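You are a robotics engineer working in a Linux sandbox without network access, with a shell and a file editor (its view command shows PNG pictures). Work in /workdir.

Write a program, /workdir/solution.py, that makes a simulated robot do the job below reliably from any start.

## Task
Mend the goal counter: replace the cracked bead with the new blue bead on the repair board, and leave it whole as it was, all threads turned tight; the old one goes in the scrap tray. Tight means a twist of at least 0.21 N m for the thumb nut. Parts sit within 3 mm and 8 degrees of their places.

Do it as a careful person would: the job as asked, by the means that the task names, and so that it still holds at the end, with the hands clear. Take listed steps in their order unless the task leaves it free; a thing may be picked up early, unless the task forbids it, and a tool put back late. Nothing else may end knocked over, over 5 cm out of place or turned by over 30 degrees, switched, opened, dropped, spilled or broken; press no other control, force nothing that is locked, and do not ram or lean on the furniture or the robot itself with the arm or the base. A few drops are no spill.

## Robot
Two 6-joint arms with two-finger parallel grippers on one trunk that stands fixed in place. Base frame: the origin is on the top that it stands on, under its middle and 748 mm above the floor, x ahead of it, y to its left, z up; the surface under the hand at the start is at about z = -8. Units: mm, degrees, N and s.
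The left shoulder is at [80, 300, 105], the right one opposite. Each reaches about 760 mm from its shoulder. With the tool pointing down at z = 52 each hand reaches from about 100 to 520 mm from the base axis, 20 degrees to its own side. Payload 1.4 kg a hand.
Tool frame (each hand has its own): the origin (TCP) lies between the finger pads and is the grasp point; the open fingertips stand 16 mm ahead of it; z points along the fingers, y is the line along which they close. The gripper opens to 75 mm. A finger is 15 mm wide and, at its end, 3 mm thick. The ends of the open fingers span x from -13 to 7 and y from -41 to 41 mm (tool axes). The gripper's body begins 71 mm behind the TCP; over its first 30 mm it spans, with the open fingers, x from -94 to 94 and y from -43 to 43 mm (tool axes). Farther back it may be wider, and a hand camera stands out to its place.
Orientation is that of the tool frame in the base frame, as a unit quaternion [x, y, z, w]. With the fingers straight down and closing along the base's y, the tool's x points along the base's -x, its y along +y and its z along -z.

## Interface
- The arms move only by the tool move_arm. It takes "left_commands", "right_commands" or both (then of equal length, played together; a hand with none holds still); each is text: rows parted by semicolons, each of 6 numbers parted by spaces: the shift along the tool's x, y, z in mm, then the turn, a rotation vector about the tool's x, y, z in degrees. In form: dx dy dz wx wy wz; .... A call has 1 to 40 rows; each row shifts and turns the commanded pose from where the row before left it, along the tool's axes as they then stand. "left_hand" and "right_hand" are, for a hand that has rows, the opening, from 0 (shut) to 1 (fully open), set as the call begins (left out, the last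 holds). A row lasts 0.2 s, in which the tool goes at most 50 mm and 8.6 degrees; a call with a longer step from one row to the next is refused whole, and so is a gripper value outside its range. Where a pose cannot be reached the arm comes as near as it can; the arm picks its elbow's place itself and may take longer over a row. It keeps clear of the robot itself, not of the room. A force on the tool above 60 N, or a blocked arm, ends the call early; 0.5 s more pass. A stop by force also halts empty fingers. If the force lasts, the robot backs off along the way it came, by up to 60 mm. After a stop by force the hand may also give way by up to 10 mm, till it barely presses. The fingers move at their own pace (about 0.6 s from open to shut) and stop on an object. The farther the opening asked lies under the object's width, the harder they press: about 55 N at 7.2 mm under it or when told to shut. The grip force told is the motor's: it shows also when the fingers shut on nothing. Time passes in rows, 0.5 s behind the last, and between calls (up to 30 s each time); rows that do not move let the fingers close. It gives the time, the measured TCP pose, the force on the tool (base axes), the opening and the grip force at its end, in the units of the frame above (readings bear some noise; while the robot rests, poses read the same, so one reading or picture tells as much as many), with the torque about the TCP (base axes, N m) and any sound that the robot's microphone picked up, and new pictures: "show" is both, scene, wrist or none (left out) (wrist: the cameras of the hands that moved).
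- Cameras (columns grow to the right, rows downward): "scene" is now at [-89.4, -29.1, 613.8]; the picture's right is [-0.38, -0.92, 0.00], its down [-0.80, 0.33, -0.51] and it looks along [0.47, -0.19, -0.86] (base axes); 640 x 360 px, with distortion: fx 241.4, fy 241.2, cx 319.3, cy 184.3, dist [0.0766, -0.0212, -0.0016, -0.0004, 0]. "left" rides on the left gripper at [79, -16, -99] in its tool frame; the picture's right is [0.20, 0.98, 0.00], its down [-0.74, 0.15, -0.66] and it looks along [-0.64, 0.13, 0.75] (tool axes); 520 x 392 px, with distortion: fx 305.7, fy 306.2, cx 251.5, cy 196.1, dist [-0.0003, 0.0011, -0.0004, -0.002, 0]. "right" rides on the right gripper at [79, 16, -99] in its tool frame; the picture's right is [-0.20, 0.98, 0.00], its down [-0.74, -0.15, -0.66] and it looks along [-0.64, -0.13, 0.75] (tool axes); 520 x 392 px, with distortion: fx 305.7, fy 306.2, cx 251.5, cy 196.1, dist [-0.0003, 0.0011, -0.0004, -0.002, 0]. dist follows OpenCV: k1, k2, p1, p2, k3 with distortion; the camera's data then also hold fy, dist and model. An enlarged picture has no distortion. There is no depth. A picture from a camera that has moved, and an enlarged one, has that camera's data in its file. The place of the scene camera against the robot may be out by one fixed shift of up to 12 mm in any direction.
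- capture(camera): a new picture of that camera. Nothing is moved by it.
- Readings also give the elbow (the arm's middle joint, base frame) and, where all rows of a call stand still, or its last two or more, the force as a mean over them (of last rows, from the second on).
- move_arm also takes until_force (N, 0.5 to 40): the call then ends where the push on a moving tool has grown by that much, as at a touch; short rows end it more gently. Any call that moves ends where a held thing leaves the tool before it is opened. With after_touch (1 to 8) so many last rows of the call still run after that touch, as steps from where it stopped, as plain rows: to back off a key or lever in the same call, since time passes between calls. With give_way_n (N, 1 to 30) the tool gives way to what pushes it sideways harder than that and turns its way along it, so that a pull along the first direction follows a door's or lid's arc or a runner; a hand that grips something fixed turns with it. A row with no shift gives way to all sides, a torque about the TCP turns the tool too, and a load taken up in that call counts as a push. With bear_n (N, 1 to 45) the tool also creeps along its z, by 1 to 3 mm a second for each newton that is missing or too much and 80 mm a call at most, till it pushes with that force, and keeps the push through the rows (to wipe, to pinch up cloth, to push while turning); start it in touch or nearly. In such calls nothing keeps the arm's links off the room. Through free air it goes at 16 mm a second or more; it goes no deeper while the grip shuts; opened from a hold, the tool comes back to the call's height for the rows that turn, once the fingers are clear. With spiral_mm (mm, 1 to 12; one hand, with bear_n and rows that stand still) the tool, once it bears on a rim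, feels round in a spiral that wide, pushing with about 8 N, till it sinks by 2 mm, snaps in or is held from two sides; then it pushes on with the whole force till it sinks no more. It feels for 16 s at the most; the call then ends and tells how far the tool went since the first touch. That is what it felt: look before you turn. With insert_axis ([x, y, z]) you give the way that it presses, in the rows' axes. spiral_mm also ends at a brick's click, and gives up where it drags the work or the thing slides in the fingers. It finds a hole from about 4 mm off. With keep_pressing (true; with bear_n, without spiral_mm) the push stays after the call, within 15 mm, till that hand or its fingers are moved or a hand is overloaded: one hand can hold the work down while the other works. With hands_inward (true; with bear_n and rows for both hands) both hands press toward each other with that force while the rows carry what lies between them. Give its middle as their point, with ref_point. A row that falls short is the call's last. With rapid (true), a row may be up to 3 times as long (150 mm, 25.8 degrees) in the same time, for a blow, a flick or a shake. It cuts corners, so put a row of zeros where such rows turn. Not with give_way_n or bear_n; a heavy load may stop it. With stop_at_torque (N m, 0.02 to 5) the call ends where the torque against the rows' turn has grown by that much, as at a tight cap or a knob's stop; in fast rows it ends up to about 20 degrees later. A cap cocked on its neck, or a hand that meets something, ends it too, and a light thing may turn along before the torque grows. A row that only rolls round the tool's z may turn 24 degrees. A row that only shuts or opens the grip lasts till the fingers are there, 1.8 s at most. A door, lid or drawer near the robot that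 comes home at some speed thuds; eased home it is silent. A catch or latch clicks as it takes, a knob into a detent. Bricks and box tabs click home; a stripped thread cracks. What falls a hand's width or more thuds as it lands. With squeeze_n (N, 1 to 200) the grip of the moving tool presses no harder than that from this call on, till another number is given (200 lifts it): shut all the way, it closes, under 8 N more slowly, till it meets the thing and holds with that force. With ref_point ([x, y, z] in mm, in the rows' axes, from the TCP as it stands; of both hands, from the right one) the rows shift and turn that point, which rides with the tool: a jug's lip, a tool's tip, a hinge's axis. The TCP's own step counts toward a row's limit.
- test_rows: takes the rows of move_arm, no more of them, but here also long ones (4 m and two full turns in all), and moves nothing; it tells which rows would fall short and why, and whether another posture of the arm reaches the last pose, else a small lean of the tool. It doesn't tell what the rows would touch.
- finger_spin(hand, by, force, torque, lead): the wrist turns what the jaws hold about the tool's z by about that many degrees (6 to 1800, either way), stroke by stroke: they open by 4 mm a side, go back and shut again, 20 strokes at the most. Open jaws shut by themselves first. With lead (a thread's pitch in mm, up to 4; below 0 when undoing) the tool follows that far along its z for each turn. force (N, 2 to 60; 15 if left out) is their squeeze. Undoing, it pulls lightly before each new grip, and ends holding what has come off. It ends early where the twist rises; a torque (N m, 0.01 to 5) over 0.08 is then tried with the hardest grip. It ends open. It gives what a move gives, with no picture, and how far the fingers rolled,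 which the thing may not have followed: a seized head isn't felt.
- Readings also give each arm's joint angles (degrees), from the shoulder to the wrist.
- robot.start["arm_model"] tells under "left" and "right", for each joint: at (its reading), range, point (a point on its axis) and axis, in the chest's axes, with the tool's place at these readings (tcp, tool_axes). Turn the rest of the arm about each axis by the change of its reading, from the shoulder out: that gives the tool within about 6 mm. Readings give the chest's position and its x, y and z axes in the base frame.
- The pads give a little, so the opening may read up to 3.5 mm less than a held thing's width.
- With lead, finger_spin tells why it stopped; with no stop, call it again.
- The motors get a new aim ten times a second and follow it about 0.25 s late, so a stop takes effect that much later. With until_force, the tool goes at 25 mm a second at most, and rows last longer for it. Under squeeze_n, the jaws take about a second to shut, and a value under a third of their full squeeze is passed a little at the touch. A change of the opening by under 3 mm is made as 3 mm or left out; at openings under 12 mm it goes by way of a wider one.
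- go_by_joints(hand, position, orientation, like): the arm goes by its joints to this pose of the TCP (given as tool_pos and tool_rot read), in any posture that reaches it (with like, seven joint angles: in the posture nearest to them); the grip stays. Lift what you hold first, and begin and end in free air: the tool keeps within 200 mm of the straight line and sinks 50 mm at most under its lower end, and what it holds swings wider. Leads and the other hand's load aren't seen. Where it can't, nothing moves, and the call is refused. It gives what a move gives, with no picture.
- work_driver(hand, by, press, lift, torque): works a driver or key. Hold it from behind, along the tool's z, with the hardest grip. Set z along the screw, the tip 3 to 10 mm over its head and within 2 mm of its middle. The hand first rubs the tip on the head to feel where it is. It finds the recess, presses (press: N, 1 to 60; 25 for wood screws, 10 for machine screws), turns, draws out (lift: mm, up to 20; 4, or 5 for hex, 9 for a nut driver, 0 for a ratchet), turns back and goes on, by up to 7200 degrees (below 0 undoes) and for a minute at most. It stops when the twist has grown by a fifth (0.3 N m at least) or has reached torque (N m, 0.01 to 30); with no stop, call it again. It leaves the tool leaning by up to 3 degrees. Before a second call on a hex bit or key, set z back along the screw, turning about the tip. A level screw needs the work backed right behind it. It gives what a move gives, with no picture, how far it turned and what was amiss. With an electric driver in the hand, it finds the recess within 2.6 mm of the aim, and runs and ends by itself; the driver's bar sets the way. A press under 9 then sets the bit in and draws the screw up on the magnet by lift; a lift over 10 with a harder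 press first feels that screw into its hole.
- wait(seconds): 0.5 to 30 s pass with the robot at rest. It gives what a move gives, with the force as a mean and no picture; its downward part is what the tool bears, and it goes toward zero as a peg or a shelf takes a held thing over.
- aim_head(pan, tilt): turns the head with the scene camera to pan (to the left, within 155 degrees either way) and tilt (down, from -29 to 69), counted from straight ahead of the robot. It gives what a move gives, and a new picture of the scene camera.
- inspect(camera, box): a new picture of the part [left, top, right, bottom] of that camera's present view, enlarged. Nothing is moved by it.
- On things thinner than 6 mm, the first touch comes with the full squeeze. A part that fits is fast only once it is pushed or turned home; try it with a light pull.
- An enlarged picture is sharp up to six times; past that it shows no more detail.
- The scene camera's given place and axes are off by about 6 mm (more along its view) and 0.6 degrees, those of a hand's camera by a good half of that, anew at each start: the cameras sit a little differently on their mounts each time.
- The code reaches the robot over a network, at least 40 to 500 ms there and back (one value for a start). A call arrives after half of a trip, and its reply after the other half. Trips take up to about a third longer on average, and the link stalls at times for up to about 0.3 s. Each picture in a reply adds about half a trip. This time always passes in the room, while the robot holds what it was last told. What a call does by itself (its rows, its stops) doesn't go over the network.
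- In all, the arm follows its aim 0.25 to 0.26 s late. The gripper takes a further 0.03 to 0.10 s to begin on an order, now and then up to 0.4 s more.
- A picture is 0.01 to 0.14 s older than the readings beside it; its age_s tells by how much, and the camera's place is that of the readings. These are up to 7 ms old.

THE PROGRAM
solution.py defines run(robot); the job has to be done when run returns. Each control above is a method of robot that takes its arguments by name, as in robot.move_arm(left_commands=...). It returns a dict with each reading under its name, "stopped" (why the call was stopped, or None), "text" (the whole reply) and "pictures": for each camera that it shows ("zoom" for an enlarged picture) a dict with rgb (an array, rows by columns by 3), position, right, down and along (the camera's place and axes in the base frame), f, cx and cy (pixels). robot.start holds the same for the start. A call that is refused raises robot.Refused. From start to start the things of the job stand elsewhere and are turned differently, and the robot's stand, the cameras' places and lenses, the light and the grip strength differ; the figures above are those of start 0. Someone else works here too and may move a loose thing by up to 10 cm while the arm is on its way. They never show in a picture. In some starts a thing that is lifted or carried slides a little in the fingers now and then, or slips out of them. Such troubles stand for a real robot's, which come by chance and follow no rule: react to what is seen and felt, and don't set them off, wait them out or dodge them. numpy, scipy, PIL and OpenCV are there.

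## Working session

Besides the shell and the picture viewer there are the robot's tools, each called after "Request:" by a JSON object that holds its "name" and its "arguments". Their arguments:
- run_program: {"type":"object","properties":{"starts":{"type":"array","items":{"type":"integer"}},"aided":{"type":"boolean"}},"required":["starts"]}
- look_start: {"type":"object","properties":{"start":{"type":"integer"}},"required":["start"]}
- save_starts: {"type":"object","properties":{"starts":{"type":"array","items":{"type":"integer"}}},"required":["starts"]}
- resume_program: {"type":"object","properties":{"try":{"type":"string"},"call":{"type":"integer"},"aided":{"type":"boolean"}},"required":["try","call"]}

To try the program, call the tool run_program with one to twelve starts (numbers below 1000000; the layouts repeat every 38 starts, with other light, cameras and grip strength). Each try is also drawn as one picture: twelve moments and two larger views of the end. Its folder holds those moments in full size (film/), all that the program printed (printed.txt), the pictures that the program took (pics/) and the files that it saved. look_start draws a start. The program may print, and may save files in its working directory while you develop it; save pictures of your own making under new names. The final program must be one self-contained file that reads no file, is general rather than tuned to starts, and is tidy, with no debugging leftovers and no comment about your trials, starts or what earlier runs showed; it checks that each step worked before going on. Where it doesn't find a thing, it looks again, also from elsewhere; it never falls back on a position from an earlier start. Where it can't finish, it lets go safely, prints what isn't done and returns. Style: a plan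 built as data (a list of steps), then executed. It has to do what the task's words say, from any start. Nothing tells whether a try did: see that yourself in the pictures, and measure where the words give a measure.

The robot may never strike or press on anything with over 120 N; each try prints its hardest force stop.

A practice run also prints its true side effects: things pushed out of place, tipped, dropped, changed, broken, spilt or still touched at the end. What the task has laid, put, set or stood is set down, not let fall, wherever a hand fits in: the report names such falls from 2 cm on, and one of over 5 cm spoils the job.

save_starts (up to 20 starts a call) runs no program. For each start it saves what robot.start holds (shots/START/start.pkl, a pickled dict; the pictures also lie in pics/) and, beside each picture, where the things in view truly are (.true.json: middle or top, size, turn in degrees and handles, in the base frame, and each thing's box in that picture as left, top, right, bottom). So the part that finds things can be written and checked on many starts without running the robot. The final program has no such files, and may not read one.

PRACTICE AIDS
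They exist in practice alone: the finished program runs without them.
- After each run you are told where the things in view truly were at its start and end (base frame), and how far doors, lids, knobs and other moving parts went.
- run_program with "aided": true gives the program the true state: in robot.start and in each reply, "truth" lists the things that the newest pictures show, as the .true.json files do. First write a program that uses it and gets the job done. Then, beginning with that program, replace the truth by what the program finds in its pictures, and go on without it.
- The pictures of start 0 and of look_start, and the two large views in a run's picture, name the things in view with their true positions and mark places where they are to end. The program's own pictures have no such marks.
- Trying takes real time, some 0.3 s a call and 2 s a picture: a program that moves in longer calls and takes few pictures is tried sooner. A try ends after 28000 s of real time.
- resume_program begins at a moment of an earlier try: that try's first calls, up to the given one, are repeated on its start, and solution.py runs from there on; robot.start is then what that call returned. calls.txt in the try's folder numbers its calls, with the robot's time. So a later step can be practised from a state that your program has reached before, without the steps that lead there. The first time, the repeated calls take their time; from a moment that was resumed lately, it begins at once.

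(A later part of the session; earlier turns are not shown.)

```bash
cd /workdir && cat src/f_bench.py src/g_planner.py
```

```text
# ---------------------------------------------------------------- the things on the bench

class Part:
    """where is rod (rise above its seat), board or tray (T in the board frame), hand (T in the tool frame) or lost."""

    def __init__(self, name, kind, paint, seat=None):
        self.name, self.kind, self.paint, self.seat = name, kind, paint, seat
        self.where, self.rise, self.T = "lost" if seat is None else "rod", 0.0, None
        self.span, self.missed_at = kind.width, []


# Whether a colour may be that paint, beside the colour of the ground round it.
PAINTS = {
    "blue": lambda own, ground: blueness(own) > 0.2,
    "faded": lambda own, ground: own[2] > 0.8 * own[0],
    "white": lambda own, ground: blueness(own) < 0.2 and own[2] > 1.15 * ground[2],
    "black": lambda own, ground: blueness(own) < 0.2 and own[0] < 0.7 * ground[0],
    "brass": lambda own, ground: own[2] < 0.65 * own[0],
}


class Bench:
    """What is known of the things, and the looks that keep it true."""

    def __init__(self, robot):
        self.robot, self.hand, self.head, self.scene_view, self.tray = robot, None, None, None, None
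        self.arms = [Arm(robot, side) for side in ("left", "right")]
        self.beads = [Part("blue bead", BEAD, "blue", STACK_FOOT + BUMPER.height + i * BEAD.height) for i in range(5)]
        self.nut, self.new_bead, self.cracked = Part("thumb nut", NUT, "brass", NUT_SEAT), Part("new bead", BEAD, "blue"), None
        self.parts = [Part("lower bumper", BUMPER, "black", STACK_FOOT), *self.beads,
                      Part("bumper", BUMPER, "black", self.beads[-1].seat + BEAD.height),
                      Part("end bracket", BRACKET, "black", ROD_TOP), self.nut, self.new_bead]

    @property
    def scale(self):
        return self.hand.scale if self.hand else 1.0

    @property
    def held(self):
        return next((part for part in self.parts if part.where == "hand"), None)

    def shape(self, part):
        return Shape().add(part.kind.shape, self.scale)

    def place(self, part):
        if part.where == "rod":
            return shift(z=part.seat * self.scale + part.rise)
        return self.hand.tool @ part.T if part.where == "hand" else part.T

    def middle(self, part, T=None):
        centre = self.scale * np.array([0, part.kind.middle, part.kind.height / 2])
        return apply(self.place(part) if T is None else T, centre)

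    def floor(self, point):
        """The height of what a loose part lies on at that point."""
        x, y = point[:2] / self.scale
        if abs(x) < 38 and abs(y - 8) < 44:
            return NEST_TOP * self.scale
        in_tray = self.tray is not None and abs(apply(inv(self.tray), point)[:2]).max() < TRAY_HALF
        return TRAY_FLOOR * in_tray + TABLE * self.scale * (abs(x) > 230 or abs(y) > 150)

    def ledge(self, part):
        """The height under the stud's top at which a part can catch on its way down the rod."""
        return self.scale * (PIN_TOP if part.kind is BRACKET else ROD_TOP)

    def counter(self, but=None):
        shape = Shape().add(FRAME, self.scale)
        for part in self.parts:
            if part.where == "rod" and part is not but:
                shape.add(part.kind.shape, self.scale, self.place(part))
        return shape

    def fixtures(self, but=None):
        return self.counter(but).add(NEST, self.scale).add(PEGS, self.scale)

    def obstacles(self, but=None):
        """Points on everything that the hand has to keep clear of."""
        shape = self.fixtures(but)
        if self.tray is not None:
            shape.add(TRAY, 1.04, self.tray)
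        for part in self.parts:
            if part.where in ("board", "tray") and part is not but:
                shape.add(part.kind.shape, self.scale, part.T)
        points = shape.edges(np.array([0, -1000.0, 0]))[0]
        return points[np.unique(points // 5, axis=0, return_index=True)[1]]

    # the head's camera

    def head_zoom(self, points):
        """An enlarged picture round points that are given in the camera's frame."""
        box = self.scene_view.frame(points, 1 / 6)
        return View(self.robot.inspect(camera="scene", box=box)["pictures"]["zoom"])

    def find_counter(self):
        """Try the counter's shape on the blue spots in view, and put the nearer arm to work."""
        for pan in (None, 30, -25, 5, 55):
            reply = self.robot.capture(camera="scene") if pan is None else self.robot.aim_head(pan=pan, tilt=52)
            view = self.scene_view = View(reply["pictures"]["scene"])
            eye, blue = view.T[:3, 3], cv2.GaussianBlur(blueness(view.rgb), (0, 0), 2)
            rays = [view.T[:3, :3] @ view.ray(uv)
                    for uv in peaks(blue - cv2.GaussianBlur(blue, (0, 0), 7).clip(-0.1), 25, 0.1)]
            spots = [(eye + ray * (60 - eye[2]) / ray[2]) * [1, 1, 0] for ray in rays if ray[2] < 0]
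            for spot in [p for p in spots if 100 < p[0] < 550 and abs(p[1]) < 700][:5]:
                zoom = self.head_zoom(apply(inv(view.T), spot + block((-70, 70), (-70, 70), (0, 170))))
                guesses = [(inv(zoom.T) @ pose(turn([0, 0, yaw]), eye + (spot - eye) / size), np.zeros(6))
                           for yaw in range(-180, 1, 12) for size in (0.94, 1, 1.06)]
                fit = zoom.fit_best(self.fixtures(), guesses, np.diag([15, 15, 15, 0.4, 0.4, 5]))
                if fit.quality > 0.22 and fit.count > 200:
                    return self.take_board(zoom.T, fit.T)
        raise Trouble("the counter is not to be seen")

    def take_board(self, camera, seen):
        """The board lies about level with the robot's foot, which tells its size from its distance."""
        self.head = inv(pose(seen[:3, :3], seen[:3, 3] / self.scale))
        if self.hand:
            self.hand.lose_board(camera @ seen)
            return
        scale = (4 - camera[2, 3]) / (camera[2, :3] @ seen[:3, 3])
        board = camera @ pose(seen[:3, :3], scale * seen[:3, 3])
        arm = min(self.arms, key=lambda arm: np.linalg.norm(arm.chain.points[0] - apply(board, (-40, 0, 0))))
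        self.hand = Hand(arm, board, scale)

    def arms_shape(self):
        """Both arms as rough solids in the base frame."""
        shape = Shape()
        for arm in self.arms:
            tool, joints, _ = arm.chain.links(arm.q)
            shape.add(gripper_and_camera(arm.width, arm.told_mount), T=tool)
            for a, b in zip(joints, joints[1:]):
                shape.solid(np.vstack([a + 25 * CUBE, b + 25 * CUBE]))
        return shape

    def head_views(self):
        """Enlarged pictures that cover the board and the table round it."""
        camera = pose(self.head[:3, :3], self.scale * self.head[:3, 3])
        for x, y in ((-130, -40), (130, -40), (-130, 130), (130, 130), (-130, -210), (130, -210), (-350, 0), (350, 0)):
            view = self.head_zoom(apply(inv(camera), block((x - 120, x + 120), (y - 95, y + 95), (0,))))
            view.T, view.screens = camera, [(self.arms_shape(), inv(view.T), 10)]
            yield view

    # the hand's camera

    def look(self, points=None):
        view = self.hand.look(points)
        if self.held:
            self.see_held(view)
        return view

    def see_held(self, view):
        """Measure how the part sits in the fingers; from then on it hides what lies behind it."""
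        part, mount, shape = self.held, self.hand.mount, self.shape(self.held)
        slack = np.diag([0.5, 1.5, 1.5, 3, 0.5, 0.5 if part.kind is BRACKET else 0])
        if part.span > part.kind.width:
            slack = slack[[1, 0, 2, 4, 3, 5]]
        past_counter = view.behind(self.counter(), inv(view.T), 0)
        fit = past_counter.fit(shape, inv(mount) @ part.T, slack)
        if fit.quality < 0.25:
            slid = past_counter.fit_widely(shape, inv(mount) @ part.T, slack * [1, 2.5, 2.5, 4, 1, 1])
            fit = slid if slid.quality > max(0.3, fit.quality + 0.12) else fit
        if fit.quality > 0.15:
            part.T = mount @ fit.T
        view.screens.append((shape, inv(mount) @ part.T, 1.0))

    def see_counter(self, lowest=0.0, but=None):
        """Look at the counter from that height up, and set the hand's whereabouts by it."""
        foot = block((-40, 40), (-38, 54), (0, 20)) if lowest == 0 else block((-20, 20), (-20, 37), (lowest,))
        view = self.look(self.scale * np.vstack([foot, block((-22, 22), (-20, 37), (190 if self.held else 165,))]))
        if not self.get_bearings(view, but):
            self.hand.lose_board(self.hand.board)
            view = self.look()
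            if not self.get_bearings(view, but):
                self.head = None
                raise Trouble("the counter is not as it should be")
        return view

    def get_bearings(self, view, but=None):
        """Set the hand's whereabouts by what the view shows of the board and the counter, but for one part."""
        rest = view if but is None else view.behind(self.shape(but), inv(view.T) @ self.place(but), 1.5)
        found = self.hand.locate(rest, self.fixtures(but).add(BOARD, self.scale))
        view.T = self.hand.tool @ self.hand.mount
        return found

    def see_on_rod(self, view, part, caught=False):
        """Measure how high a part sits over its seat; caught, if it may have stuck on its ledge."""
        view, shape = view.behind(self.counter(part), inv(view.T), -0.3), self.shape(part)
        fit = view.fit(shape, inv(view.T) @ self.place(part), np.diag([0.3, 0.3, 1.2, 0.3, 0.3, 0.5]))
        if caught:
            high = view.fit(shape, inv(view.T) @ shift(z=self.ledge(part)), np.diag([1.5, 1.5, 1, 4, 4, 3]))
            fit = high if high.quality > max(0.3, fit.quality) and high.count > 40 else fit
        if fit.quality > 0.15:
            part.rise = (view.T @ fit.T)[2, 3] - part.seat * self.scale
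        return fit.quality > 0.15

    def frame_lift(self, z, risen):
        """How far the counter has come up out of its nest along with a part that was taken at height z."""
        view = self.look(block((-24, 24), (-22, 40), (z - 45, max(z + 35, 140))))
        guesses = [(inv(view.T) @ shift(z=share * risen), np.zeros(6)) for share in (0, 0.5, 1)]
        fit = view.fit_best(self.counter(), guesses, np.diag([0.7, 0.7, 1.5, 0.4, 0.4, 0.5]))
        return (view.T @ fit.T)[2, 3]

    def see_lying(self, part, slack):
        """Measure anew where a loose part lies, within a few times slack of where it was."""
        view = self.look()
        self.get_bearings(view)
        guess = shift(z=self.floor(self.middle(part)) - part.T[2, 3]) @ part.T
        ways = np.diag([slack, slack, 1.0, 0.3, 0.3, 3 if part.kind is BRACKET else 0])
        fit = view.behind(self.fixtures(), inv(view.T), 1).fit_widely(self.shape(part), inv(view.T) @ guess, ways, 8)
        if fit.quality < 0.2 or not self.painted(view, part, fit.T):
            part.missed_at.append(self.middle(part))
            part.where = "lost"
            self.spot_part(view, part)
            raise Trouble("the %s is not where it was" % part.name)
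        part.T, part.missed_at = view.T @ fit.T, []

    # looking for things

    def painted(self, view, part, T):
        ring = np.exp(2j * np.pi * np.arange(16) / 16) * part.kind.width / 2
        own, ground = (np.median(view.colours(apply(T, self.scale * np.c_[r * ring.real, r * ring.imag, [z] * 16])), axis=0)
                       for r, z in ((0.7, 0.85 * part.kind.height), (2.2, 0)))
        return PAINTS[part.paint](own, ground)

    def ground(self, view, z):
        """The view as a map from above, 3 mm a cell: the cells' places, their colours, and which are seen."""
        places = np.dstack([*np.meshgrid(np.arange(-480, 480, 3.0), np.arange(-330, 220, 3.0)), np.full((184, 320), z)])
        points = apply(inv(view.T), places)
        return places, view.colours(points), view.shows(points.reshape(-1, 3)).reshape(places.shape[:2])

    def spot_part(self, view, part):
        """Try a lost part's shape on the patches that stand out from the ground."""
        view = view.behind(self.fixtures(), inv(view.T), 1)
        places, colours, seen = self.ground(view, 0.6 * part.kind.height)
        odd = np.linalg.norm(colours - cv2.medianBlur(colours.astype(np.uint8), 31), axis=2).clip(0, 90) * seen
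        size = part.kind.width / 9
        odd = cv2.GaussianBlur(odd, (0, 0), size) - cv2.GaussianBlur(odd, (0, 0), 2.5 * size)
        others = [self.middle(other) for other in self.parts if other.where in ("board", "tray")] + part.missed_at
        yaws, found = range(0, 360, 15) if part.kind is BRACKET else [0], []
        for column, row in peaks(odd * seen, 9, 4)[:10]:
            place = places[row, column]
            sight = place - view.T[:3, 3]
            spot = place * [1, 1, 0] + sight / sight[2] * self.floor(place)
            guesses = [(inv(view.T) @ pose(turn([0, 0, yaw]), spot) @ shift(y=-part.kind.middle), np.zeros(6)) for yaw in yaws]
            fit = view.fit_best(self.shape(part), guesses, np.diag([6, 6, 1.5, 0.3, 0.3, 6 * (len(yaws) > 1)]))
            apart = all(np.linalg.norm(self.middle(part, view.T @ fit.T) - other) > 18 for other in others)
            if fit.quality > 0.3 and fit.count > 40 and apart and self.painted(view, part, fit.T):
                found.append(fit)
        if found:
            part.where, part.T = "board", view.T @ max(found, key=lambda fit: fit.quality).T
        return bool(found)

    def spot_tray(self, view, least=0.52):
        """The tray is a square that is red both at the board's height and at its rim's, with no red round it."""
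        view = view.behind(self.fixtures(), inv(view.T), 1)
        maps = [self.ground(view, z) for z in (1, TRAY_RIM - 1)]
        red = np.min([seen * np.sign(redness(colours) - 0.27) for _, colours, seen in maps], axis=0)
        cells, found = 3.0 * np.dstack(np.meshgrid(*[np.arange(-32, 33)] * 2)), []
        for yaw in range(0, 90, 5):
            out = abs(cells @ turn([0, 0, yaw])[:2, :2]).max(2) - TRAY_HALF
            square, border = out < 0, abs(out - 12) < 6
            score = cv2.filter2D(red, -1, square / square.sum()) - cv2.filter2D(red.clip(0), -1, border / border.sum())
            found.append((score.max(), yaw, *maps[0][0][np.unravel_index(score.argmax(), score.shape)][:2]))
        score, yaw, x, y = max(found)
        if score > least:
            self.tray = shift(x, y) @ spin(yaw)
        return score > least


# ---------------------------------------------------------------- where the hand can go

class Planner:
    """Finds poses and ways that keep the hand clear of the things, the leaflet and the robot."""

    def __init__(self, bench, opening, but=None):
        self.bench, self.hand, self.points = bench, bench.hand, bench.obstacles(but)
        self.lens, self.body = apply(self.hand.mount, (0, 0, -12)), gripper_and_camera(opening, self.hand.mount)

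    def room(self, q, load=None):
        """The least gap between the hand, with its load, and anything else."""
        tool = self.hand.at(q)
        local = apply(inv(tool), self.points)
        gaps = [(faces[:, :3] @ local.T + faces[:, 3:]).max(0).min() for faces in self.body.solids + (load or [])]
        flange, (_, shoulder, elbow, *_), _ = self.hand.arm.chain.links(q)
        lens, corners = apply(flange, self.lens), apply(tool, block((-94, 100), (-60, 60), (-70,)))
        return min(*gaps, apply(tool, self.lens)[2] - 28, segment_gap(lens, shoulder * [1, 1, 0], shoulder) - 80,
                   segment_gap(lens, shoulder, elbow) - 75, (160 + 0.3 * corners[:, 2] - corners[:, 1]).min())

    def best(self, options, least, ample):
        """Of options (cost, poses, answer), the answer whose poses are all in reach, cheap and roomy."""
        chosen, lowest = None, np.inf
        for cost, poses, answer in sorted(options, key=lambda option: option[0]):
            if cost >= lowest:
                break
            q, room = None, ample
            for T in poses:
                q = self.hand.joints(T, q)
                room = -np.inf if q is None or self.hand.arm.chain.spare(q) < 5.5 else min(room, self.room(q))
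                if room < least:
                    break
            else:
                if cost + ample - room < lowest:
                    chosen, lowest = answer, cost + ample - room
        return chosen

    def raised(self, T, height):
        yaw, tilt = yaw_tilt(T)
        for more in (0, 8, 16, 24, 32):
            q = self.hand.joints(pose(attitude(yaw, tilt + more), (*T[:2, 3], height)))
            if q is not None:
                return q
        return self.hand.joints(pose(attitude(self.hand.outward(T[:3, 3]), 32), (*T[:2, 3], height)))

    def route(self, goal):
        """Joint readings, one a row, that lead to a pose: directly, or over the things."""
        hand, held, end = self.hand, self.bench.held, self.hand.joints(goal)
        if end is None:
            raise Trouble("the arm can't get there")
        load = Shape().add(held.kind.shape, hand.scale, held.T).solids if held else None
        enough, routes = min(14, self.room(hand.arm.q, load) - 1, self.room(end, load) - 1), []
        for wider, height in product((0, 0.35), (0, 80, 130, STUD_TOP * hand.scale + 40, STUD_TOP * hand.scale + 80)):
            vias = [self.raised(shift(*wider * T[:2, 3]) @ T, height) for T in (hand.tool, goal) if T[2, 3] < height - 5]
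            stops = np.array([hand.arm.q, *(q for q in vias if q is not None), end])
            gaps = [step_of(inv(hand.at(a)) @ hand.at(b)) for a, b in zip(stops, stops[1:])]
            way = np.cumsum([0] + [max(np.linalg.norm(gap[:3]) / 36, np.linalg.norm(gap[3:]) / 7, 0.01) for gap in gaps])
            fine, rows = (np.array([np.interp(shares * way[-1], way, joint) for joint in stops.T]).T
                          for shares in (np.linspace(0, 1, int(3 * way[-1]) + 3), eased(way[-1])))
            routes.append((min(self.room(q, load) for q in fine), rows))
            if routes[-1][0] >= enough:
                break
        room, rows = max(routes, key=lambda route: route[0])
        if room < min(enough, 4):
            raise Trouble("there is no free way")
        return rows
```

```bash
cd /workdir && cat src/h_job.py src/i_plan.py
```

```text
# ---------------------------------------------------------------- the skills

HOVER = 30.0
LIGHT_SQUEEZE = 9
# Readings of twist hold the wrist's friction, so both lie well over the 0.21 N m that the nut needs.
TWIST_WANTED, TWIST_ENOUGH = 0.5, 0.38


class Job:
    """The skills that the plan calls. Each may be called again after a Trouble, and goes on from what is so."""

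    def __init__(self, robot):
        self.bench, self.shunned = Bench(robot), []

    @property
    def hand(self):
        return self.bench.hand

    @property
    def arm(self):
        return self.hand.arm

    @property
    def top(self):
        return STUD_TOP * self.bench.scale

    def opening(self, part):
        return part.span * self.bench.scale + 12

    def feel(self, part):
        """The shut fingers tell whether the part is between them."""
        if self.arm.width < 0.55 * part.kind.width:
            part.where = "lost"
            raise Trouble("the fingers missed the %s" % part.name)

    def hold(self, part, T):
        self.feel(part)
        part.where, part.T, self.arm.load_width = "hand", inv(self.hand.tool) @ T, 0.55 * part.kind.width

    def pinch(self, part, T, tilt, around=0):
        """The tool's pose that pinches a part at T, coming from its -y side or from so many degrees around."""
        R = attitude(90, tilt)
        return (T @ shift(y=part.kind.middle * self.bench.scale) @ spin(around)
                @ pose(R, (0, -2.2, part.kind.pinch) - R @ FINGER_CORNER))

    def travel(self, goal, opening=None):
        self.arm.follow(Planner(self.bench, opening or self.arm.width).route(goal), opening=opening)
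        self.hand.trim(goal, (3.5, 5), 2)

    # getting to know the bench

    def raise_arms(self):
        for arm in self.bench.arms:
            if arm.read_pose[2, 3] < 240:
                arm.rise()

    def find_counter(self):
        self.bench.find_counter()

    def stand_back(self, aside=0):
        """Hold the hand high and near its foot, out of the head's view."""
        foot = self.arm.chain.points[0]
        yaw = aside * np.sign(foot[1])
        self.travel(inv(self.hand.board) @ pose(attitude(yaw, 40), (*(foot + turn([0, 0, yaw]) @ [260, 0, 0])[:2], 290)))

    def face(self, point, aside, back, height):
        """Go where the hand's camera sees a point; aside turns that place round the point."""
        options = []
        for more, nearer, tilt in product((0, 20, -20, 40, -40), (0, 25, 50, 75), (12, 20, 27, 34)):
            yaw = self.hand.outward(point) + aside + more
            T = pose(attitude(yaw, tilt), point + turn([0, 0, yaw]) @ [nearer - back, 0, height])
            options.append((abs(more) / 10 + nearer / 10 + tilt / 5, [T], T))
        goal = Planner(self.bench, FULL_OPENING).best(options, 15, 20)
        if goal is not None:
            self.travel(goal, None if self.bench.held else FULL_OPENING)
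        return goal is not None

    def learn_hand(self):
        """Look at the counter from several sides, which tells where the hand truly is."""
        fingers_seen, looks = False, 0
        for aside, back, height in ((0, 85, 225), (45, 50, 205), (-45, 50, 205), (-20, 85, 110), (25, 85, 130)):
            if self.face(np.zeros(3), aside, back, height):
                fingers_seen = fingers_seen or self.hand.find_fingers()
                if fingers_seen and looks:
                    self.bench.see_counter()
                looks += fingers_seen and (looks > 0 or self.bench.get_bearings(self.bench.look()))
        if looks < 3:
            raise Trouble("the hand's camera doesn't make out the counter")

    def read_beads(self):
        """Tell the white bead and the cracked one, which is faded and has dark lines, from the sound blue ones."""
        bench = self.bench
        view = bench.see_counter()
        facing = np.radians(bearing(view.T[:3, 3]) + np.linspace(-60, 60, 40))
        blues = []
        for bead in bench.beads:
            wall = [(13 * np.cos(a), 13 * np.sin(a), bead.seat + z) for a in facing for z in range(4, 11)]
            blues.append(blueness(view.colours(apply(inv(view.T), bench.scale * np.array(wall)))).mean())
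        white, cracked, sound = np.argsort(blues)[:3]
        if blues[sound] - blues[cracked] < 0.05:
            self.face(np.zeros(3), 0, 85, 120)
            raise Trouble("the cracked bead doesn't stand out")
        bench.beads[white].name, bench.beads[white].paint = "white bead", "white"
        bench.cracked = bench.beads[cracked]
        bench.cracked.name, bench.cracked.paint = "cracked bead", "faded"
        bench.new_bead.seat = bench.cracked.seat

    def views(self):
        """Ever more views of the board: by the head, with the arm here and there, then by the hand."""
        yield from islice(self.bench.head_views(), 2)
        for aside in (-35, 40):
            self.stand_back(aside)
            yield from self.bench.head_views()
        for x, y in product((-160, -70, 150), (-110, -20, 80)):
            if self.face(np.array([x, y, 0.0]), 0, 40, 110):
                yield self.bench.look()

    def find(self, part):
        if part.where == "lost" and not any(self.bench.spot_part(view, part) for view in self.views()):
            part.missed_at = []
            raise Trouble("the %s is nowhere to be seen" % part.name)

    def find_tray(self):
        if not any(map(self.bench.spot_tray, self.views())):
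            raise Trouble("the scrap tray is nowhere to be seen")

    # loose parts

    def choose_pinch(self, part):
        """The tilt and the side from which to take a loose part; best is the grip that can put it on the rod."""
        outward = self.hand.outward(self.bench.middle(part)) - bearing(part.T[:3, 1])
        liked = 40 if part.seat < 66 else 32
        tilts = [(tilt, abs(tilt - liked) / 4 + 25 * (tilt < 20)) for tilt in (40, 36, 32, 28, 24, 12, 0, -10)]
        if part.kind is BRACKET:
            grips = [(part.kind.width, [(0, 0), (180, 60)]), (part.kind.length, [(90, 0), (-90, 0)])]
        else:
            grips = [(part.kind.width, [(outward + aside, abs(aside) / 15) for aside in range(-110, 111, 10)])]
        for part.span, sides in grips:
            options = []
            for (around, cost), (tilt, more) in product(sides, tilts):
                T = self.pinch(part, level(part.T), tilt, around)
                options.append((cost + more, [T, shift(z=HOVER) @ T], (tilt, around)))
            choice = Planner(self.bench, self.opening(part), part).best(options, 1, 10)
            if choice:
                return choice
        raise Trouble("the hand can't get at the %s" % part.name)

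    def pick_up(self, part):
        bench, hand = self.bench, self.hand
        self.find(part)
        for _ in range(4):
            was, choice = bench.middle(part), self.choose_pinch(part)
            self.travel(shift(z=HOVER) @ self.pinch(part, level(part.T), *choice), self.opening(part))
            bench.see_lying(part, 4)
            if np.linalg.norm((bench.middle(part) - was)[:2]) < 3:
                break
        goal = self.pinch(part, level(part.T), *choice)
        hand.glide(goal, pace=8)
        hand.trim(goal, (1.4, 1.0), 5)
        self.arm.grip(part.kind.squeeze)
        self.hold(part, level(part.T) @ spin(0 if part.kind is BRACKET else choice[1]))
        hand.lift(HOVER, rest=1)

    def feel_for_clinging(self, part, in_hand):
        """A part may cling to one finger; shutting the fingers in the air tells, and takes hold of it again."""
        self.arm.grip(part.kind.squeeze)
        if self.arm.width > 0.55 * part.kind.width:
            self.hold(part, self.hand.tool @ in_hand)
            raise Trouble("the %s clings to a finger" % part.name)

    def set_down(self, part, spots, floor, leans):
        """Bring the held part over the best of the spots (cost, place); gives its pose when it is down."""
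        options, middle = [], self.bench.middle(part, np.eye(4))
        for (cost, spot), aside, lean in product(spots, range(-125, 126, 25), leans):
            lower_edge = part.kind.width * 0.4 * np.sin(np.radians(abs(lean)))
            T = (shift(*spot, floor + lower_edge) @ spin(self.hand.outward(spot) + aside - 90)
                 @ pose(turn([-lean, 0, 0])) @ shift(y=-middle[1]))
            tool = T @ inv(part.T)
            if abs(wrap(yaw_tilt(tool)[0] - self.hand.outward(spot))) < 100:
                options.append((cost + abs(aside) / 8 + abs(lean) / 2, [tool, shift(z=HOVER) @ tool], T))
        T = Planner(self.bench, self.opening(part)).best(options, 5, 18)
        if T is None:
            raise Trouble("there is no place to set the %s down" % part.name)
        self.travel(shift(z=HOVER) @ T @ inv(part.T))
        return T

    def let_down(self, part, T, where):
        """Lower the part till it bears, let go, and see that it lies there."""
        self.hand.glide(shift(z=-3) @ T @ inv(part.T), pace=7, free=False, rest=3)
        down, in_hand = self.bench.place(part), part.T
        if down[2, 3] > T[2, 3] + 5:
            self.shunned.append(T[:3, 3])
            raise Trouble("something is in the way of the %s" % part.name)
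        self.arm.open(self.opening(part))
        part.where, part.T = where, level(down)
        self.hand.lift(HOVER)
        try:
            self.bench.see_lying(part, 3)
        except Trouble:
            self.feel_for_clinging(part, in_hand)
            raise

    def park(self, part):
        """Set the held part down on the board, where there is room and it is easy to take again."""
        bench, spots = self.bench, []
        tray_floor = apply(bench.tray, block((-25, 0, 25), (-25, 0, 25), (0,)))
        taken = np.vstack([bench.obstacles(), tray_floor, *self.shunned])[:, :2]
        others = np.array([bench.middle(other)[:2] for other in bench.parts if other.where in ("board", "rod")])
        for spot in bench.scale * block(range(-190, 191, 10), range(-110, 111, 10), (0,))[:, :2]:
            gap = np.linalg.norm(taken - spot, axis=1).min() - (part.kind.width / 2 + 1.5 * part.kind.middle)
            apart, reach = np.linalg.norm(others - spot, axis=1).min(), np.linalg.norm(spot - self.hand.foot[:2])
            cramped = max(0, 16 - gap) + max(0, 58 - apart) / 2 + max(0, 200 - reach) / 5 + max(0, 30 - gap) / 5
            if gap > 7 and 160 < reach < 480:
                spots.append((np.hypot(*spot) / 40 + abs(reach - 310) / 25 + cramped, spot))
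        T = self.set_down(part, sorted(spots, key=lambda spot: spot[0])[:150], 0, (0,))
        bench.get_bearings(bench.look())
        self.let_down(part, T, "board")

    def fetch(self, part):
        if part.where == "rod":
            (self.unscrew if part.kind is NUT else self.draw_off)(part)
        elif part.where != "hand":
            self.pick_up(part)

    def set_aside(self, part):
        self.fetch(part)
        self.park(part)

    def scrap(self, part):
        bench = self.bench
        self.fetch(part)
        for _ in range(4):
            was = bench.tray[:2, 3]
            T = self.set_down(part, [(0, was)], TRAY_FLOOR, (0, 7, 14, 21))
            view = bench.look()
            bench.get_bearings(view)
            if not bench.spot_tray(view, 0.35):
                self.hand.lift(60)
                self.find_tray()
            elif np.linalg.norm(bench.tray[:2, 3] - was) < 12:
                return self.let_down(part, T, "tray")
        raise Trouble("the scrap tray is not where it seemed")

    # parts on the rod

    def comes_off(self, part):
        """Lift the held part off the rod by stages. If the light counter comes along, set it back."""
        bench, hand = self.bench, self.hand
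        start, z = hand.tool, bench.place(part)[2, 3]
        for height in (10, 18):
            hand.glide(shift(z=height) @ start, pace=3, free=False)
            risen = hand.tool[2, 3] - start[2, 3]
            if bench.frame_lift(z, risen) > max(2.5, 0.6 * risen):
                break
            if risen > 7:
                hand.glide(shift(z=self.top + 22 - z) @ start, pace=8)
                return True
        hand.glide(shift(z=-1) @ start, pace=3, free=False)
        part.where, part.rise = "rod", z - part.seat * bench.scale
        return False

    def draw_off(self, part):
        bench, hand, options, part.span = self.bench, self.hand, [], part.kind.width
        over = self.top + 16 - bench.place(part)[2, 3]
        for aside, tilt in product((0,) if part.kind is BRACKET else range(-40, 41, 8), range(28, 49, 4)):
            T = self.pinch(part, bench.place(part) @ spin(aside), tilt)
            options.append((abs(aside) / 16 + tilt / 5, [shift(z=z) @ T for z in (0, over / 2, over + 8)], (aside, tilt)))
        choice = Planner(bench, self.opening(part), part).best(options, 0, 4)
        if choice is None:
            raise Trouble("the hand can't get at the %s" % part.name)
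        aside, tilt = choice
        self.travel(self.pinch(part, shift(z=over) @ bench.place(part) @ spin(aside), tilt), self.opening(part))
        self.check_on_rod(part, caught=True)
        hand.glide(self.pinch(part, bench.place(part) @ spin(aside), tilt))
        self.check_on_rod(part, part.seat - 50)
        seated = bench.place(part) @ spin(aside)
        hand.trim(self.pinch(part, seated, tilt), (1.0, 0.9))
        self.arm.grip(part.kind.squeeze)
        self.hold(part, seated)
        if not self.comes_off(part):
            raise Trouble("the %s sticks" % part.name)

    def check_on_rod(self, part, lowest=0.0, caught=False):
        return self.bench.see_on_rod(self.bench.see_counter(lowest, part), part, caught)

    def way_down(self, part, rest):
        """The held part's turn on the rod, and how far short of its rest the hand has to let it go."""
        options = []
        for aside, short in product((0,) if part.kind is BRACKET else range(-56, 57, 8), (0, 3, 6, 9, 12)):
            heights = (rest + short, (rest + self.top) / 2, self.top + 22)
            options.append((abs(aside) / 16 + short / 2, [shift(z=z) @ spin(aside) @ inv(part.T) for z in heights], (aside, short)))
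        return Planner(self.bench, self.opening(part)).best(options, 0, 4)

    def pass_ledge(self, part, ledge, over_it):
        """Lower the held part past a ledge; where it catches, wiggle it in ever wider circles. Rubber needs a push."""
        self.hand.glide(shift(z=-7) @ over_it, pace=4, free=False, rest=2)
        for radius, push in ((1.6, 4), (2.6, 9), (4, 14), (0, 0)):
            if self.bench.place(part)[2, 3] < ledge - 3.5 - (part.kind is BUMPER):
                return
            if radius:
                self.hand.wiggle(shift(z=-push * (part.kind is BUMPER)) @ over_it, radius, radius * (part.kind is BRACKET))
        raise Trouble("the %s doesn't go on" % part.name)

    def thread_on(self, part):
        """Bring a part's bore over the stud and carry it down the rod; tells whether it went all the way."""
        bench, hand = self.bench, self.hand
        self.fetch(part)
        part.rise = THREAD_TURNS * PITCH * bench.scale * (part.kind is NUT)
        rest = part.seat * bench.scale + part.rise
        choice = self.way_down(part, rest)
        if choice is None:
            self.park(part)
            raise Trouble("the %s has to be taken another way" % part.name)
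        aside, short = choice

        def at(z):
            return shift(z=z) @ spin(aside) @ inv(part.T)

        self.travel(at(self.top + 20))
        bench.see_counter(60)
        hand.glide(at(self.top + 6), pace=5)
        bench.see_counter(95)
        hand.trim(at(self.top + 4), (1.2, 2) if part.kind in (BEAD, BUMPER) else (0.5, 1.5))
        for ledge in (self.top, bench.ledge(part)):
            if ledge > rest:
                self.pass_ledge(part, ledge, at(ledge))
        hand.glide(at(rest + short - 0.5), pace=8, free=False, rest=2)
        down = bench.place(part)[2, 3] < rest + short + 4
        part.where = "rod"
        return down

    def leave_rod(self):
        self.hand.lift(self.top + 28 - self.hand.tool[2, 3])

    def put_on(self, part):
        felt = self.thread_on(part)
        self.arm.open(self.opening(part))
        seen = self.check_on_rod(part, part.seat - 50)
        self.leave_rod()
        self.feel_for_clinging(part, part.T)
        if part.rise > 1.5 or not (seen or felt):
            raise Trouble("the %s doesn't sit home" % part.name)

    # the thumb nut

    def nut_pose(self, nut, yaw):
        return self.pinch(nut, self.bench.place(nut) @ spin(yaw - 90), 30)

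    def reach_round(self, nut):
        """Put the open fingers round the nut; gives the bearings between which the hand can swing."""
        planner, outward, ends = Planner(self.bench, self.opening(nut), nut), self.hand.outward((0, 0)), []
        for way in (-1, 1):
            reach = 0
            while reach < 75:
                T = self.nut_pose(nut, outward + way * (reach + 5))
                if not planner.best([(0, [T, shift(z=self.top + 24 - T[2, 3] + 14) @ T], True)], 0, 0):
                    break
                reach += 5
            ends.append(outward + way * reach)
        if ends[1] - ends[0] < 30:
            raise Trouble("the hand can't swing round the nut")
        yaw = np.clip(outward + wrap(yaw_tilt(self.hand.tool)[0] - outward), *ends)
        if np.linalg.norm((self.hand.tool - self.nut_pose(nut, yaw))[:3, 3]) > 10:
            self.travel(shift(z=HOVER) @ self.nut_pose(nut, yaw), self.opening(nut))
        else:
            self.arm.open(self.opening(nut))
        self.check_on_rod(nut, 80)
        self.hand.glide(self.nut_pose(nut, yaw), pace=8)
        return ends

    def swing(self, nut, end, climb=0.0, **options):
        """Go round the nut to a bearing, climbing by so many mm."""
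        start = end + wrap(yaw_tilt(self.hand.tool)[0] - end)
        poses = [shift(z=t * climb) @ self.nut_pose(nut, start + t * (end - start)) for t in eased(abs(end - start) / 7.8)]
        self.arm.follow(self.hand.trace(poses), fingers_first=True, **options)

    def stroke(self, nut, start, end, squeeze):
        self.swing(nut, start, opening=self.opening(nut), rest=3)
        self.hand.trim(self.nut_pose(nut, start), (1.8, 1.5), 3)
        climb = (end - start) / 360 * PITCH * self.bench.scale
        self.swing(nut, end, climb, opening=0, squeeze_n=squeeze, free=False, rest=2)
        self.feel(nut)
        nut.rise = max(0.0, nut.rise + climb)

    def unscrew(self, nut):
        low, high = self.reach_round(nut)
        thread = THREAD_TURNS * PITCH * self.bench.scale
        for count in range(1, int(16 * 360 / (high - low))):
            self.stroke(nut, low, high, FULL_SQUEEZE)
            if nut.rise > thread + 0.3:
                nut.rise = thread
                self.hold(nut, self.bench.place(nut) @ spin(high - 90))
                if self.comes_off(nut):
                    return
                nut.rise = thread - 0.2
            elif count % 4 == 0 and nut.rise < thread - 0.5:
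                self.check_on_rod(nut, 80)
        raise Trouble("the nut doesn't come off")

    def screw_on(self, nut):
        """Run the nut down with a grip so light that it slips when the nut seats."""
        if nut.where != "rod":
            self.thread_on(nut)
        low, high = self.reach_round(nut)
        for count in range(1, int(12 * 360 / (high - low))):
            try:
                self.stroke(nut, high, low, LIGHT_SQUEEZE)
                seated = nut.rise < 0.1
            except Slip:
                seated = True
            if seated or count % 4 == 2:
                self.check_on_rod(nut, 80)
                if nut.rise < (0.8 if seated else 0.0):
                    return
        raise Trouble("the nut doesn't run down")

    def twist(self):
        """The nut's torque against tightening, as the mean of two readings."""
        readings = []
        for _ in range(2):
            self.arm.take(self.arm.robot.wait(seconds=0.5))
            moment = self.arm.read("moment") @ self.hand.board[:3, :3]
            force = self.arm.read("contact_force") @ self.hand.board[:3, :3]
            readings.append((moment + np.cross(self.hand.tool[:3, 3] / 1000, force))[2])
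        return np.mean(readings)

    def tighten(self, nut):
        """Turn on by small steps with the hardest grip, till the twist is well over what is asked."""
        for _ in range(8):
            low, high = self.reach_round(nut)
            start = min(high, (low + high) / 2 + 40)
            self.swing(nut, start)
            self.hand.trim(self.nut_pose(nut, start), (0.9, 1.2))
            self.arm.grip(FULL_SQUEEZE)
            self.feel(nut)
            held, most = self.hand.tool, 0.0
            for angle in np.arange(6, min(start - low, 85), 6):
                if most < TWIST_WANTED:
                    self.arm.follow(self.hand.trace([spin(-angle) @ held]), free=False, rest=0)
                    most = max(most, self.twist())
            if most > TWIST_ENOUGH:
                self.arm.open(self.opening(nut))
                return self.leave_rod()
        raise Trouble("the nut doesn't get tight")

    # after a trouble, and at the end

    def regroup(self):
        """Take note of a part that has left the fingers, and get the hand into free air."""
        bench, hand, part = self.bench, self.hand, self.bench.held
        if hand is None:
            return
        off_rod = np.hypot(*hand.tool[:2, 3])
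        at_rod = off_rod < 25
        if part and not self.arm.load_width:
            part.where = "rod" if at_rod or off_rod < 50 and hand.tool[2, 3] > self.top else "lost"
        elif part and at_rod and bench.place(part)[2, 3] < self.top - 3:
            self.comes_off(part)
        if self.arm.shut and not bench.held:
            self.arm.open(max(self.arm.width + 14, self.opening(part or bench.nut)))
        clear = self.top + 36 if at_rod else 45
        if hand.tool[2, 3] < clear - 5:
            hand.lift(clear - hand.tool[2, 3])
        if bench.head is None:
            self.stand_back()
            bench.find_counter()
            self.learn_hand()

    def check_counter(self):
        self.face(np.zeros(3), 0, 85, 140)
        view = self.bench.see_counter()
        for part in self.bench.parts:
            if part.where == "rod" and part.seat >= self.bench.new_bead.seat:
                if not self.bench.see_on_rod(view, part) or part.rise > 1.5:
                    raise Trouble("the %s doesn't look home" % part.name)

    def give_up(self):
        for action in (self.regroup, lambda: self.bench.held and self.park(self.bench.held), self.regroup, self.stand_back):
            try:
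                if self.hand:
                    action()
            except (Trouble, self.bench.robot.Refused) as trouble:
                print("While letting go:", trouble)


# ---------------------------------------------------------------- the plan

Step = namedtuple("Step", "title skill parts", defaults=[()])
ATTEMPTS = 8


def survey_plan(bench):
    return [Step("raise the arms", Job.raise_arms),
            Step("find the counter", Job.find_counter),
            Step("learn where the hand is", Job.learn_hand),
            Step("tell the beads apart", Job.read_beads),
            Step("stand back", Job.stand_back),
            Step("find the scrap tray", Job.find_tray),
            Step("find the new bead", Job.find, [bench.new_bead])]


def repair_plan(bench):
    nut = bench.nut
    above = [part for part in bench.parts if part.seat > bench.cracked.seat and part is not nut]
    return [Step("undo the thumb nut", Job.set_aside, [nut]),
            *(Step("take off the " + part.name, Job.set_aside, [part]) for part in reversed(above)),
            Step("put the cracked bead in the scrap tray", Job.scrap, [bench.cracked]),
            *(Step("put on the " + part.name, Job.put_on, [part]) for part in [bench.new_bead, *above]),
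            Step("run the thumb nut down", Job.screw_on, [nut]),
            Step("tighten the thumb nut", Job.tighten, [nut]),
            Step("look the counter over", Job.check_counter),
            Step("take the hand away", Job.stand_back)]


def execute(job, plan):
    """Do the steps in order, each till it has worked; tells whether all did."""
    for index, todo in enumerate(plan):
        for attempt in range(ATTEMPTS):
            try:
                if attempt:
                    job.regroup()
                todo.skill(job, *todo.parts)
                break
            except (Trouble, job.bench.robot.Refused) as trouble:
                print("Trying to %s: %s." % (todo.title, trouble))
        else:
            job.give_up()
            print("Not done: %s." % "; ".join(left.title for left in plan[index:]))
            return False
    return True


def run(robot):
    job = Job(robot)
    if not execute(job, survey_plan(job.bench)):
        print("The counter is not mended.")
    elif execute(job, repair_plan(job.bench)):
        print("The counter is mended.")
```

```bash
cd /workdir && cat dbg.sh; cat dev/hooks.py; for k in 0 6 7; do echo == $k; grep -n -m3 -B6 -A3 '##.*out of reach' runs/020_start$k/dbg.txt | cut -c1-900 | head -30; done
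```

```text
#!/bin/bash
# dbg.sh run from to [exclude-regex]
python3 - "$@" <<'P'
import sys,re
run,lo,hi=sys.argv[1],int(sys.argv[2]),int(sys.argv[3]); ex=sys.argv[4] if len(sys.argv)>4 else 'travel'
for l in open('/workdir/runs/'+run+'/dbg.txt'):
    m=re.match(r'\[(\d+) (\d+)\]',l)
    if not m or not lo<=int(m[1])<=hi: continue
    if (not re.search(ex[1:],l)) if ex[0]=='+' else re.search(ex,l): continue
    l=m[1]+l[m.end():]
    def arr(a): return a[0] if a[1] else '['+' '.join(('%.1f'%float(v)).replace('-0.0','0').replace('.0','') for v in a[2].split())+']'
    l=re.sub(r'(M )?\[([-\d. ]+)\]',arr,l); print(re.sub(' +',' ',l.rstrip()).replace(' True','')[:170])
P


# ---- development hooks
DBG = [None]; JOB = [None]; DRAW = [None]
def dbg(*a):
    if DBG[0] is None: DBG[0] = open('dbg.txt', 'w')
    R = ROBOT[0]
    print('[%d %.0f]' % (R.i, TIME(R)), *['%.2f' % x if isinstance(x, (float, np.floating)) else x for x in a], file=DBG[0], flush=True)
def hook(cls, name, after=None, before=None):
    orig = getattr(cls, name)
    def f(s, *a, **k):
        pre = before(s, *a, **k) if before else None
        try: r = orig(s, *a, **k)
        except Trouble as e:
            if not getattr(e, 'told', 0): dbg('!!', name, e); e.told = 1
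            raise
        if after: after(s, pre, r, *a, **k)
        return r
    setattr(cls, name, f)
LASTFIT = [None]; DEPTH = [0]
def _fit_pre(s, *a, **k): DEPTH[0] += 1
def _fit_post(s, pre, r, shape, *a, **k):
    DEPTH[0] -= 1
    if DEPTH[0] == 0:
        LASTFIT[0] = r
        if DRAW[0]: DRAW[0](s, shape, r)
for n in ('fit', 'fit_best'): hook(View, n, _fit_post, _fit_pre)
def fq(): return 'q%.2f/%d' % (LASTFIT[0].quality, LASTFIT[0].count) if LASTFIT[0] else ''
def tool_txt(T): return '%s y%.0f t%.0f' % (T[:3, 3].round(1), *yaw_tilt(T))
hook(Job, '__init__', lambda s, *a: JOB.__setitem__(0, s))
hook(Hand, 'find_fingers', lambda s, p, r: dbg(' fingers', r, fq(), step_of(inv(s.arm.told_mount) @ s.mount)))
hook(Hand, 'locate', lambda s, p, r, *a, **k: dbg('  locate', r, fq(), 'd', s.tool[:3, 3] - p[:3, 3], 's%.3f' % s.scale, tool_txt(s.tool)), lambda s, *a, **k: s.tool)
hook(Hand, 'trim', lambda s, p, r, goal, *a, **k: dbg('  trim', r, 'n%d' % (ROBOT[0].i - p), apply(s.tool, (0, 0, 12)) - apply(goal, (0, 0, 12))) if ROBOT[0].i > p else None, lambda s, *a, **k: ROBOT[0].i)
hook(Hand, 'glide', lambda s, p, r, goal, *a, **k: dbg('  glide', tool_txt(goal), 'miss', s.tool[:3, 3] - goal[:3, 3], 'F', s.arm.read('contact_force').round(1), 'w', s.arm.width))
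hook(Hand, 'wiggle', lambda s, p, r, goal, rad, sw: dbg('  wiggle', rad, 'miss', s.tool[:3, 3] - goal[:3, 3], 'F', s.arm.read('contact_force').round(1)))
hook(Arm, 'open', lambda s, p, r, o: dbg('  open', float(o), 'w', s.width) if abs(s.width - o) > 1 else None)
hook(Arm, 'anchor', lambda s, p, r: dbg('  anchor', step_of(inv(s.aim) @ s.read_pose)))
hook(Arm, 'grip', lambda s, p, r, o: dbg('  grip', o, 'w', s.width, 'f', float(s.read('finger_force'))))
def _take(s, p, r, reply):
    extra = [l for l in reply.get('text', '').split('\n') if l and (not l.startswith(('time_s', 'left', 'right', 'chest', 'head')) or 'reach' in l)]
    if extra and ROBOT[0] and ROBOT[0].i: dbg('  ##', ' | '.join(extra)[:300])
hook(Arm, 'take', _take)
hook(Bench, 'take_board', lambda s, p, r, *a: dbg(' board', fq(), s.hand.arm.side, step_of(s.hand.board), s.hand.scale))
hook(Bench, 'see_held', lambda s, p, r, v: dbg('  held', s.held.name, fq(), 'd', step_of(inv(p) @ s.held.T), 'at', step_of(s.place(s.held))), lambda s, v: s.held.T)
hook(Bench, 'see_on_rod', lambda s, p, r, v, part, c=0: dbg('  on rod', part.name, r, fq(), 'rise', p, '->', part.rise, step_of(v.T @ LASTFIT[0].T)[[0, 1, 3, 4]]), lambda s, v, part, c=0: part.rise)
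hook(Bench, 'frame_lift', lambda s, p, r, z, risen: dbg('  frame lift', r, 'of', risen, fq()))
hook(Bench, 'see_lying', lambda s, p, r, part, sl: dbg('  lying', part.name, fq(), step_of(part.T), 'd', part.T[:3, 3] - p[:3, 3]), lambda s, part, sl: part.T)
hook(Bench, 'spot_part', lambda s, p, r, v, part: dbg('  spot', part.name, r, step_of(part.T) if r else ''))
hook(Bench, 'spot_tray', lambda s, p, r, v, l=0: dbg('  tray', r, step_of(s.tray) if r else ''))
hook(Job, 'travel', lambda s, p, r, goal, *a, **k: dbg('  travel', tool_txt(goal), 'miss', s.hand.tool[:3, 3] - goal[:3, 3], 'w', s.arm.width))
hook(Job, 'stroke', lambda s, p, r, nut, a, b, sq: dbg('  stroke %.0f->%.0f' % (a, b), 'got %.1f' % yaw_tilt(s.hand.tool)[0], 'w', s.arm.width, 'f', float(s.arm.read('finger_force')), 'M', s.arm.read('moment'), 'off', (s.hand.tool - s.nut_pose(nut, b))[:3, 3], 'rise', nut.rise))
hook(Job, 'twist', lambda s, p, r: dbg('  twist %.3f' % r, 'yaw %.1f' % yaw_tilt(s.hand.tool)[0], 'w', s.arm.width, 'f', float(s.arm.read('finger_force')), 'F', s.arm.read('contact_force'), 'M', s.arm.read('moment')))
for n in ('raise_arms', 'learn_hand', 'read_beads', 'find_tray', 'pick_up', 'park', 'scrap', 'draw_off', 'thread_on', 'unscrew', 'screw_on', 'tighten', 'regroup', 'check_counter', 'give_up'):
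    hook(Job, n, None, (lambda n: lambda s, *a: dbg('==', n, *[getattr(x, 'name', '') for x in a]))(n))
hook(Job, 'read_beads', lambda s, p, r: dbg('  beads', [b.name for b in s.bench.beads]))
_T = [0]
def TIME(R): _T[0] = R.last.get('time_s', _T[0]); return _T[0]
== 0
184-[167 501]   lying cracked bead q0.45/123 [151.02 -26.70   5.16   0.08  -0.06 -51.25] d [ 1.92  1.90 -2.31]
185-[167 501] == thread_on new bead
186-[167 501] == pick_up new bead
187-[168 507]   travel [-141.00 -103.10   47.50] y48 t40 miss [-0.78  3.14  1.90] w 36.90
188-[169 507]   locate True q0.27/808 d [-0.54  0.02 -0.59] s0.957 [-142.30  -99.90   48.80] y48 t40
189-[169 507]   lying new bead q0.43/125 [-138.25  -99.78   -0.11    0.02    0.02   -0.00] d [-1.86 -1.75  0.05]
190:[170 509]   ## right hand out of reach, approached as far as the arm can: row 2 (row 2: the arm would meet the robot's body; short by 5.0 mm and 0.0 degrees)
191-[171 510]   anchor [ 0.01 -0.20 -0.00  0.10  0.11 -0.04]
192-[171 510] !! glide the arm stopped: out of reach
193-[171 510] == regroup
194-[171 510] == thread_on new bead
195-[171 510] == pick_up new bead
196-[172 512]   travel [-142.80 -104.90   47.60] y49 t40 miss [ 1.45 -2.27 -0.35] w 36.90
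197-[173 512]   locate True q0.26/805 d [-0.09  0.80 -0.51] s0.957 [-141.40 -106.40   46.70] y49 t40
198-[173 512]   lying new bead q0.41/124 [-138.73  -99.53    0.08    0.01    0.02   -0.00] d [-0.48  0.25  0.19]
199:[174 513]   ## right hand out of reach, approached as far as the arm can: row 1 (row 1: the arm would meet the robot's body; short by 4.0 mm and 0.0 degrees)
200-[175 514]   anchor [ 0.61  0.16  0.15 -0.05  0.21 -0.11]
201-[175 514] !! glide the arm stopped: out of reach
202-[175 514] == regroup
203-[175 514] == thread_on new bead
204-[175 514] == pick_up new bead
205-[176 516]   travel [-143.20 -104.70   47.80] y49 t40 miss [ 0.28  0.86  0.49] w 36.90
206-[177 516]   locate True q0.22/819 d [ 2.04 -0.77  0.66] s0.958 [-140.90 -104.60   48.90] y49 t40
207-[177 516]   lying new bead q0.37/124 [-138.03 -101.30   -0.22    0.04   -0.00   -0.00] d [ 0.70 -1.76 -0.29]
208:[178 518]   ## right hand out of reach, approached as far as the arm can: row 2 (row 2: the arm would meet the robot's body; short by 5.0 mm and 0.0 degrees)
209-[179 519]   anchor [-0.10 -0.11 -0.30 -0.08  0.10  0.14]
210-[179 519] !! glide the arm stopped: out of reach
211-[179 519] == regroup
== 6
200-[176 456]   locate True q0.15/121 d [-0.10 -0.02  0.42] s0.933 [ -98.20 -116.10   48.10] y169 t40
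201-[176 456]   spot new bead True [-50.19 -98.97  -0.87  -0.07   0.00  -0.00]
202-[176 456] !! see_lying the new bead is not where it was
203-[176 456] == regroup
204-[176 456] == thread_on new bead
205-[176 456] == pick_up new bead
206:[177 457]   ## left hand out of reach, approached as far as the arm can: row 2 (row 2: the arm would meet the robot's body; short by 7.0 mm and 3.0 degrees)
207-[178 458]   anchor [-0.01 -0.12 -0.12  0.12  0.01 -0.14]
208-[178 458] !! travel the arm stopped: out of reach
209-[178 458] == regroup
210-[178 458] == thread_on new bead
211-[178 458] == pick_up new bead
212:[179 459]   ## left hand out of reach, approached as far as the arm can: row 1 (row 1: the arm would meet the robot's body; short by 6.0 mm and 1.0 degrees)
213-[180 459]   anchor [-0.06  0.12  0.05  0.03 -0.02  0.08]
214-[180 459] !! travel the arm stopped: out of reach
215-[180 459] == regroup
216-[180 459] == thread_on new bead
217-[180 459] == pick_up new bead
218:[181 460]   ## left hand out of reach, approached as far as the arm can: row 1 (row 1: the arm would meet the robot's body; short by 5.0 mm and 1.0 degrees)
219-[182 461]   anchor [ 0.20 -0.14 -0.03  0.05  0.01  0.15]
220-[182 461] !! travel the arm stopped: out of reach
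221-[182 461] == regroup
== 7
184-[169 506]   lying cracked bead q0.43/124 [ 24.90 -99.19   4.74   0.05  -0.04 -54.09] d [-0.06  0.12 -0.70]
185-[169 506] == thread_on new bead
186-[169 506] == pick_up new bead
187-[170 511]   travel [-196.30 -100.90   47.80] y38 t40 miss [ 0.25  1.86  0.10] w 40.00
188-[171 511]   locate True q0.33/406 d [ 0.49  0.38  0.18] s1.084 [-195.60  -98.70   48.10] y38 t39
189-[171 511]   lying new bead q0.36/124 [-190.41  -96.13   -0.33    0.00    0.01   -0.00] d [ 0.52  0.55 -0.47]
190:[172 513]   ## left hand out of reach, approached as far as the arm can: row 4 (row 4: the arm would meet the robot's body; short by 8.0 mm and 0.0 degrees)
191-[173 514]   anchor [ 0.13 -0.62  0.32  0.13 -0.02  0.06]
192-[173 514] !! glide the arm stopped: out of reach
193-[173 514] == regroup
194-[174 516]   glide [-194.40 -100.70   45.00] y39 t39 miss [ 2.27 -4.78 -2.50] F [ 0.30  0.50 -0.80] w 40.00
195-[174 516] == thread_on new bead
196-[174 516] == pick_up new bead
197-[175 519]   travel [-195.80 -100.40   47.40] y38 t40 miss [-1.30  0.76 -0.12] w 40.00
198-[176 519]   locate True q0.31/415 d [-0.03  0.09 -0.23] s1.084 [-197.10  -99.50   47.00] y38 t40
199-[176 519]   lying new bead q0.36/124 [-190.06  -95.83   -0.32    0.04    0.01   -0.00] d [ 0.35  0.30  0.01]
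200:[177 521]   ## left hand out of reach, approached as far as the arm can: row 3 (row 3: the arm would meet the robot's body; short by 4.0 mm and 0.0 degrees)
201-[178 522]   anchor [-0.22  0.50  0.02 -0.18 -0.15  0.07]
202-[178 522] !! glide the arm stopped: out of reach
203-[178 522] == regroup
204-[179 524]   glide [-193.70 -103.30   45.00] y38 t40 miss [-0.71  1.37 -0.19] F [-0.90  0.10 -1.30] w 40.00
205-[179 524] == thread_on new bead
206-[179 524] == pick_up new bead
207-[180 527]   travel [-195.50 -100.10   47.40] y38 t40 miss [ 0.05 -0.08 -0.15] w 40.00
208-[181 527]   locate True q0.30/412 d [-0.46  0.38  0.01] s1.084 [-195.90  -99.80   47.20] y38 t40
209-[181 527]   lying new bead q0.36/124 [-190.14  -96.14   -0.25    0.08    0.02   -0.00] d [-0.09 -0.31  0.07]
210:[182 529]   ## left hand out of reach, approached as far as the arm can: row 4 (row 4: the arm would meet the robot's body; short by 8.0 mm and 0.0 degrees)
211-[183 530]   anchor [-0.12  0.27 -0.18  0.00  0.00  0.00]
212-[183 530] !! glide the arm stopped: out of reach
213-[183 530] == regroup
```

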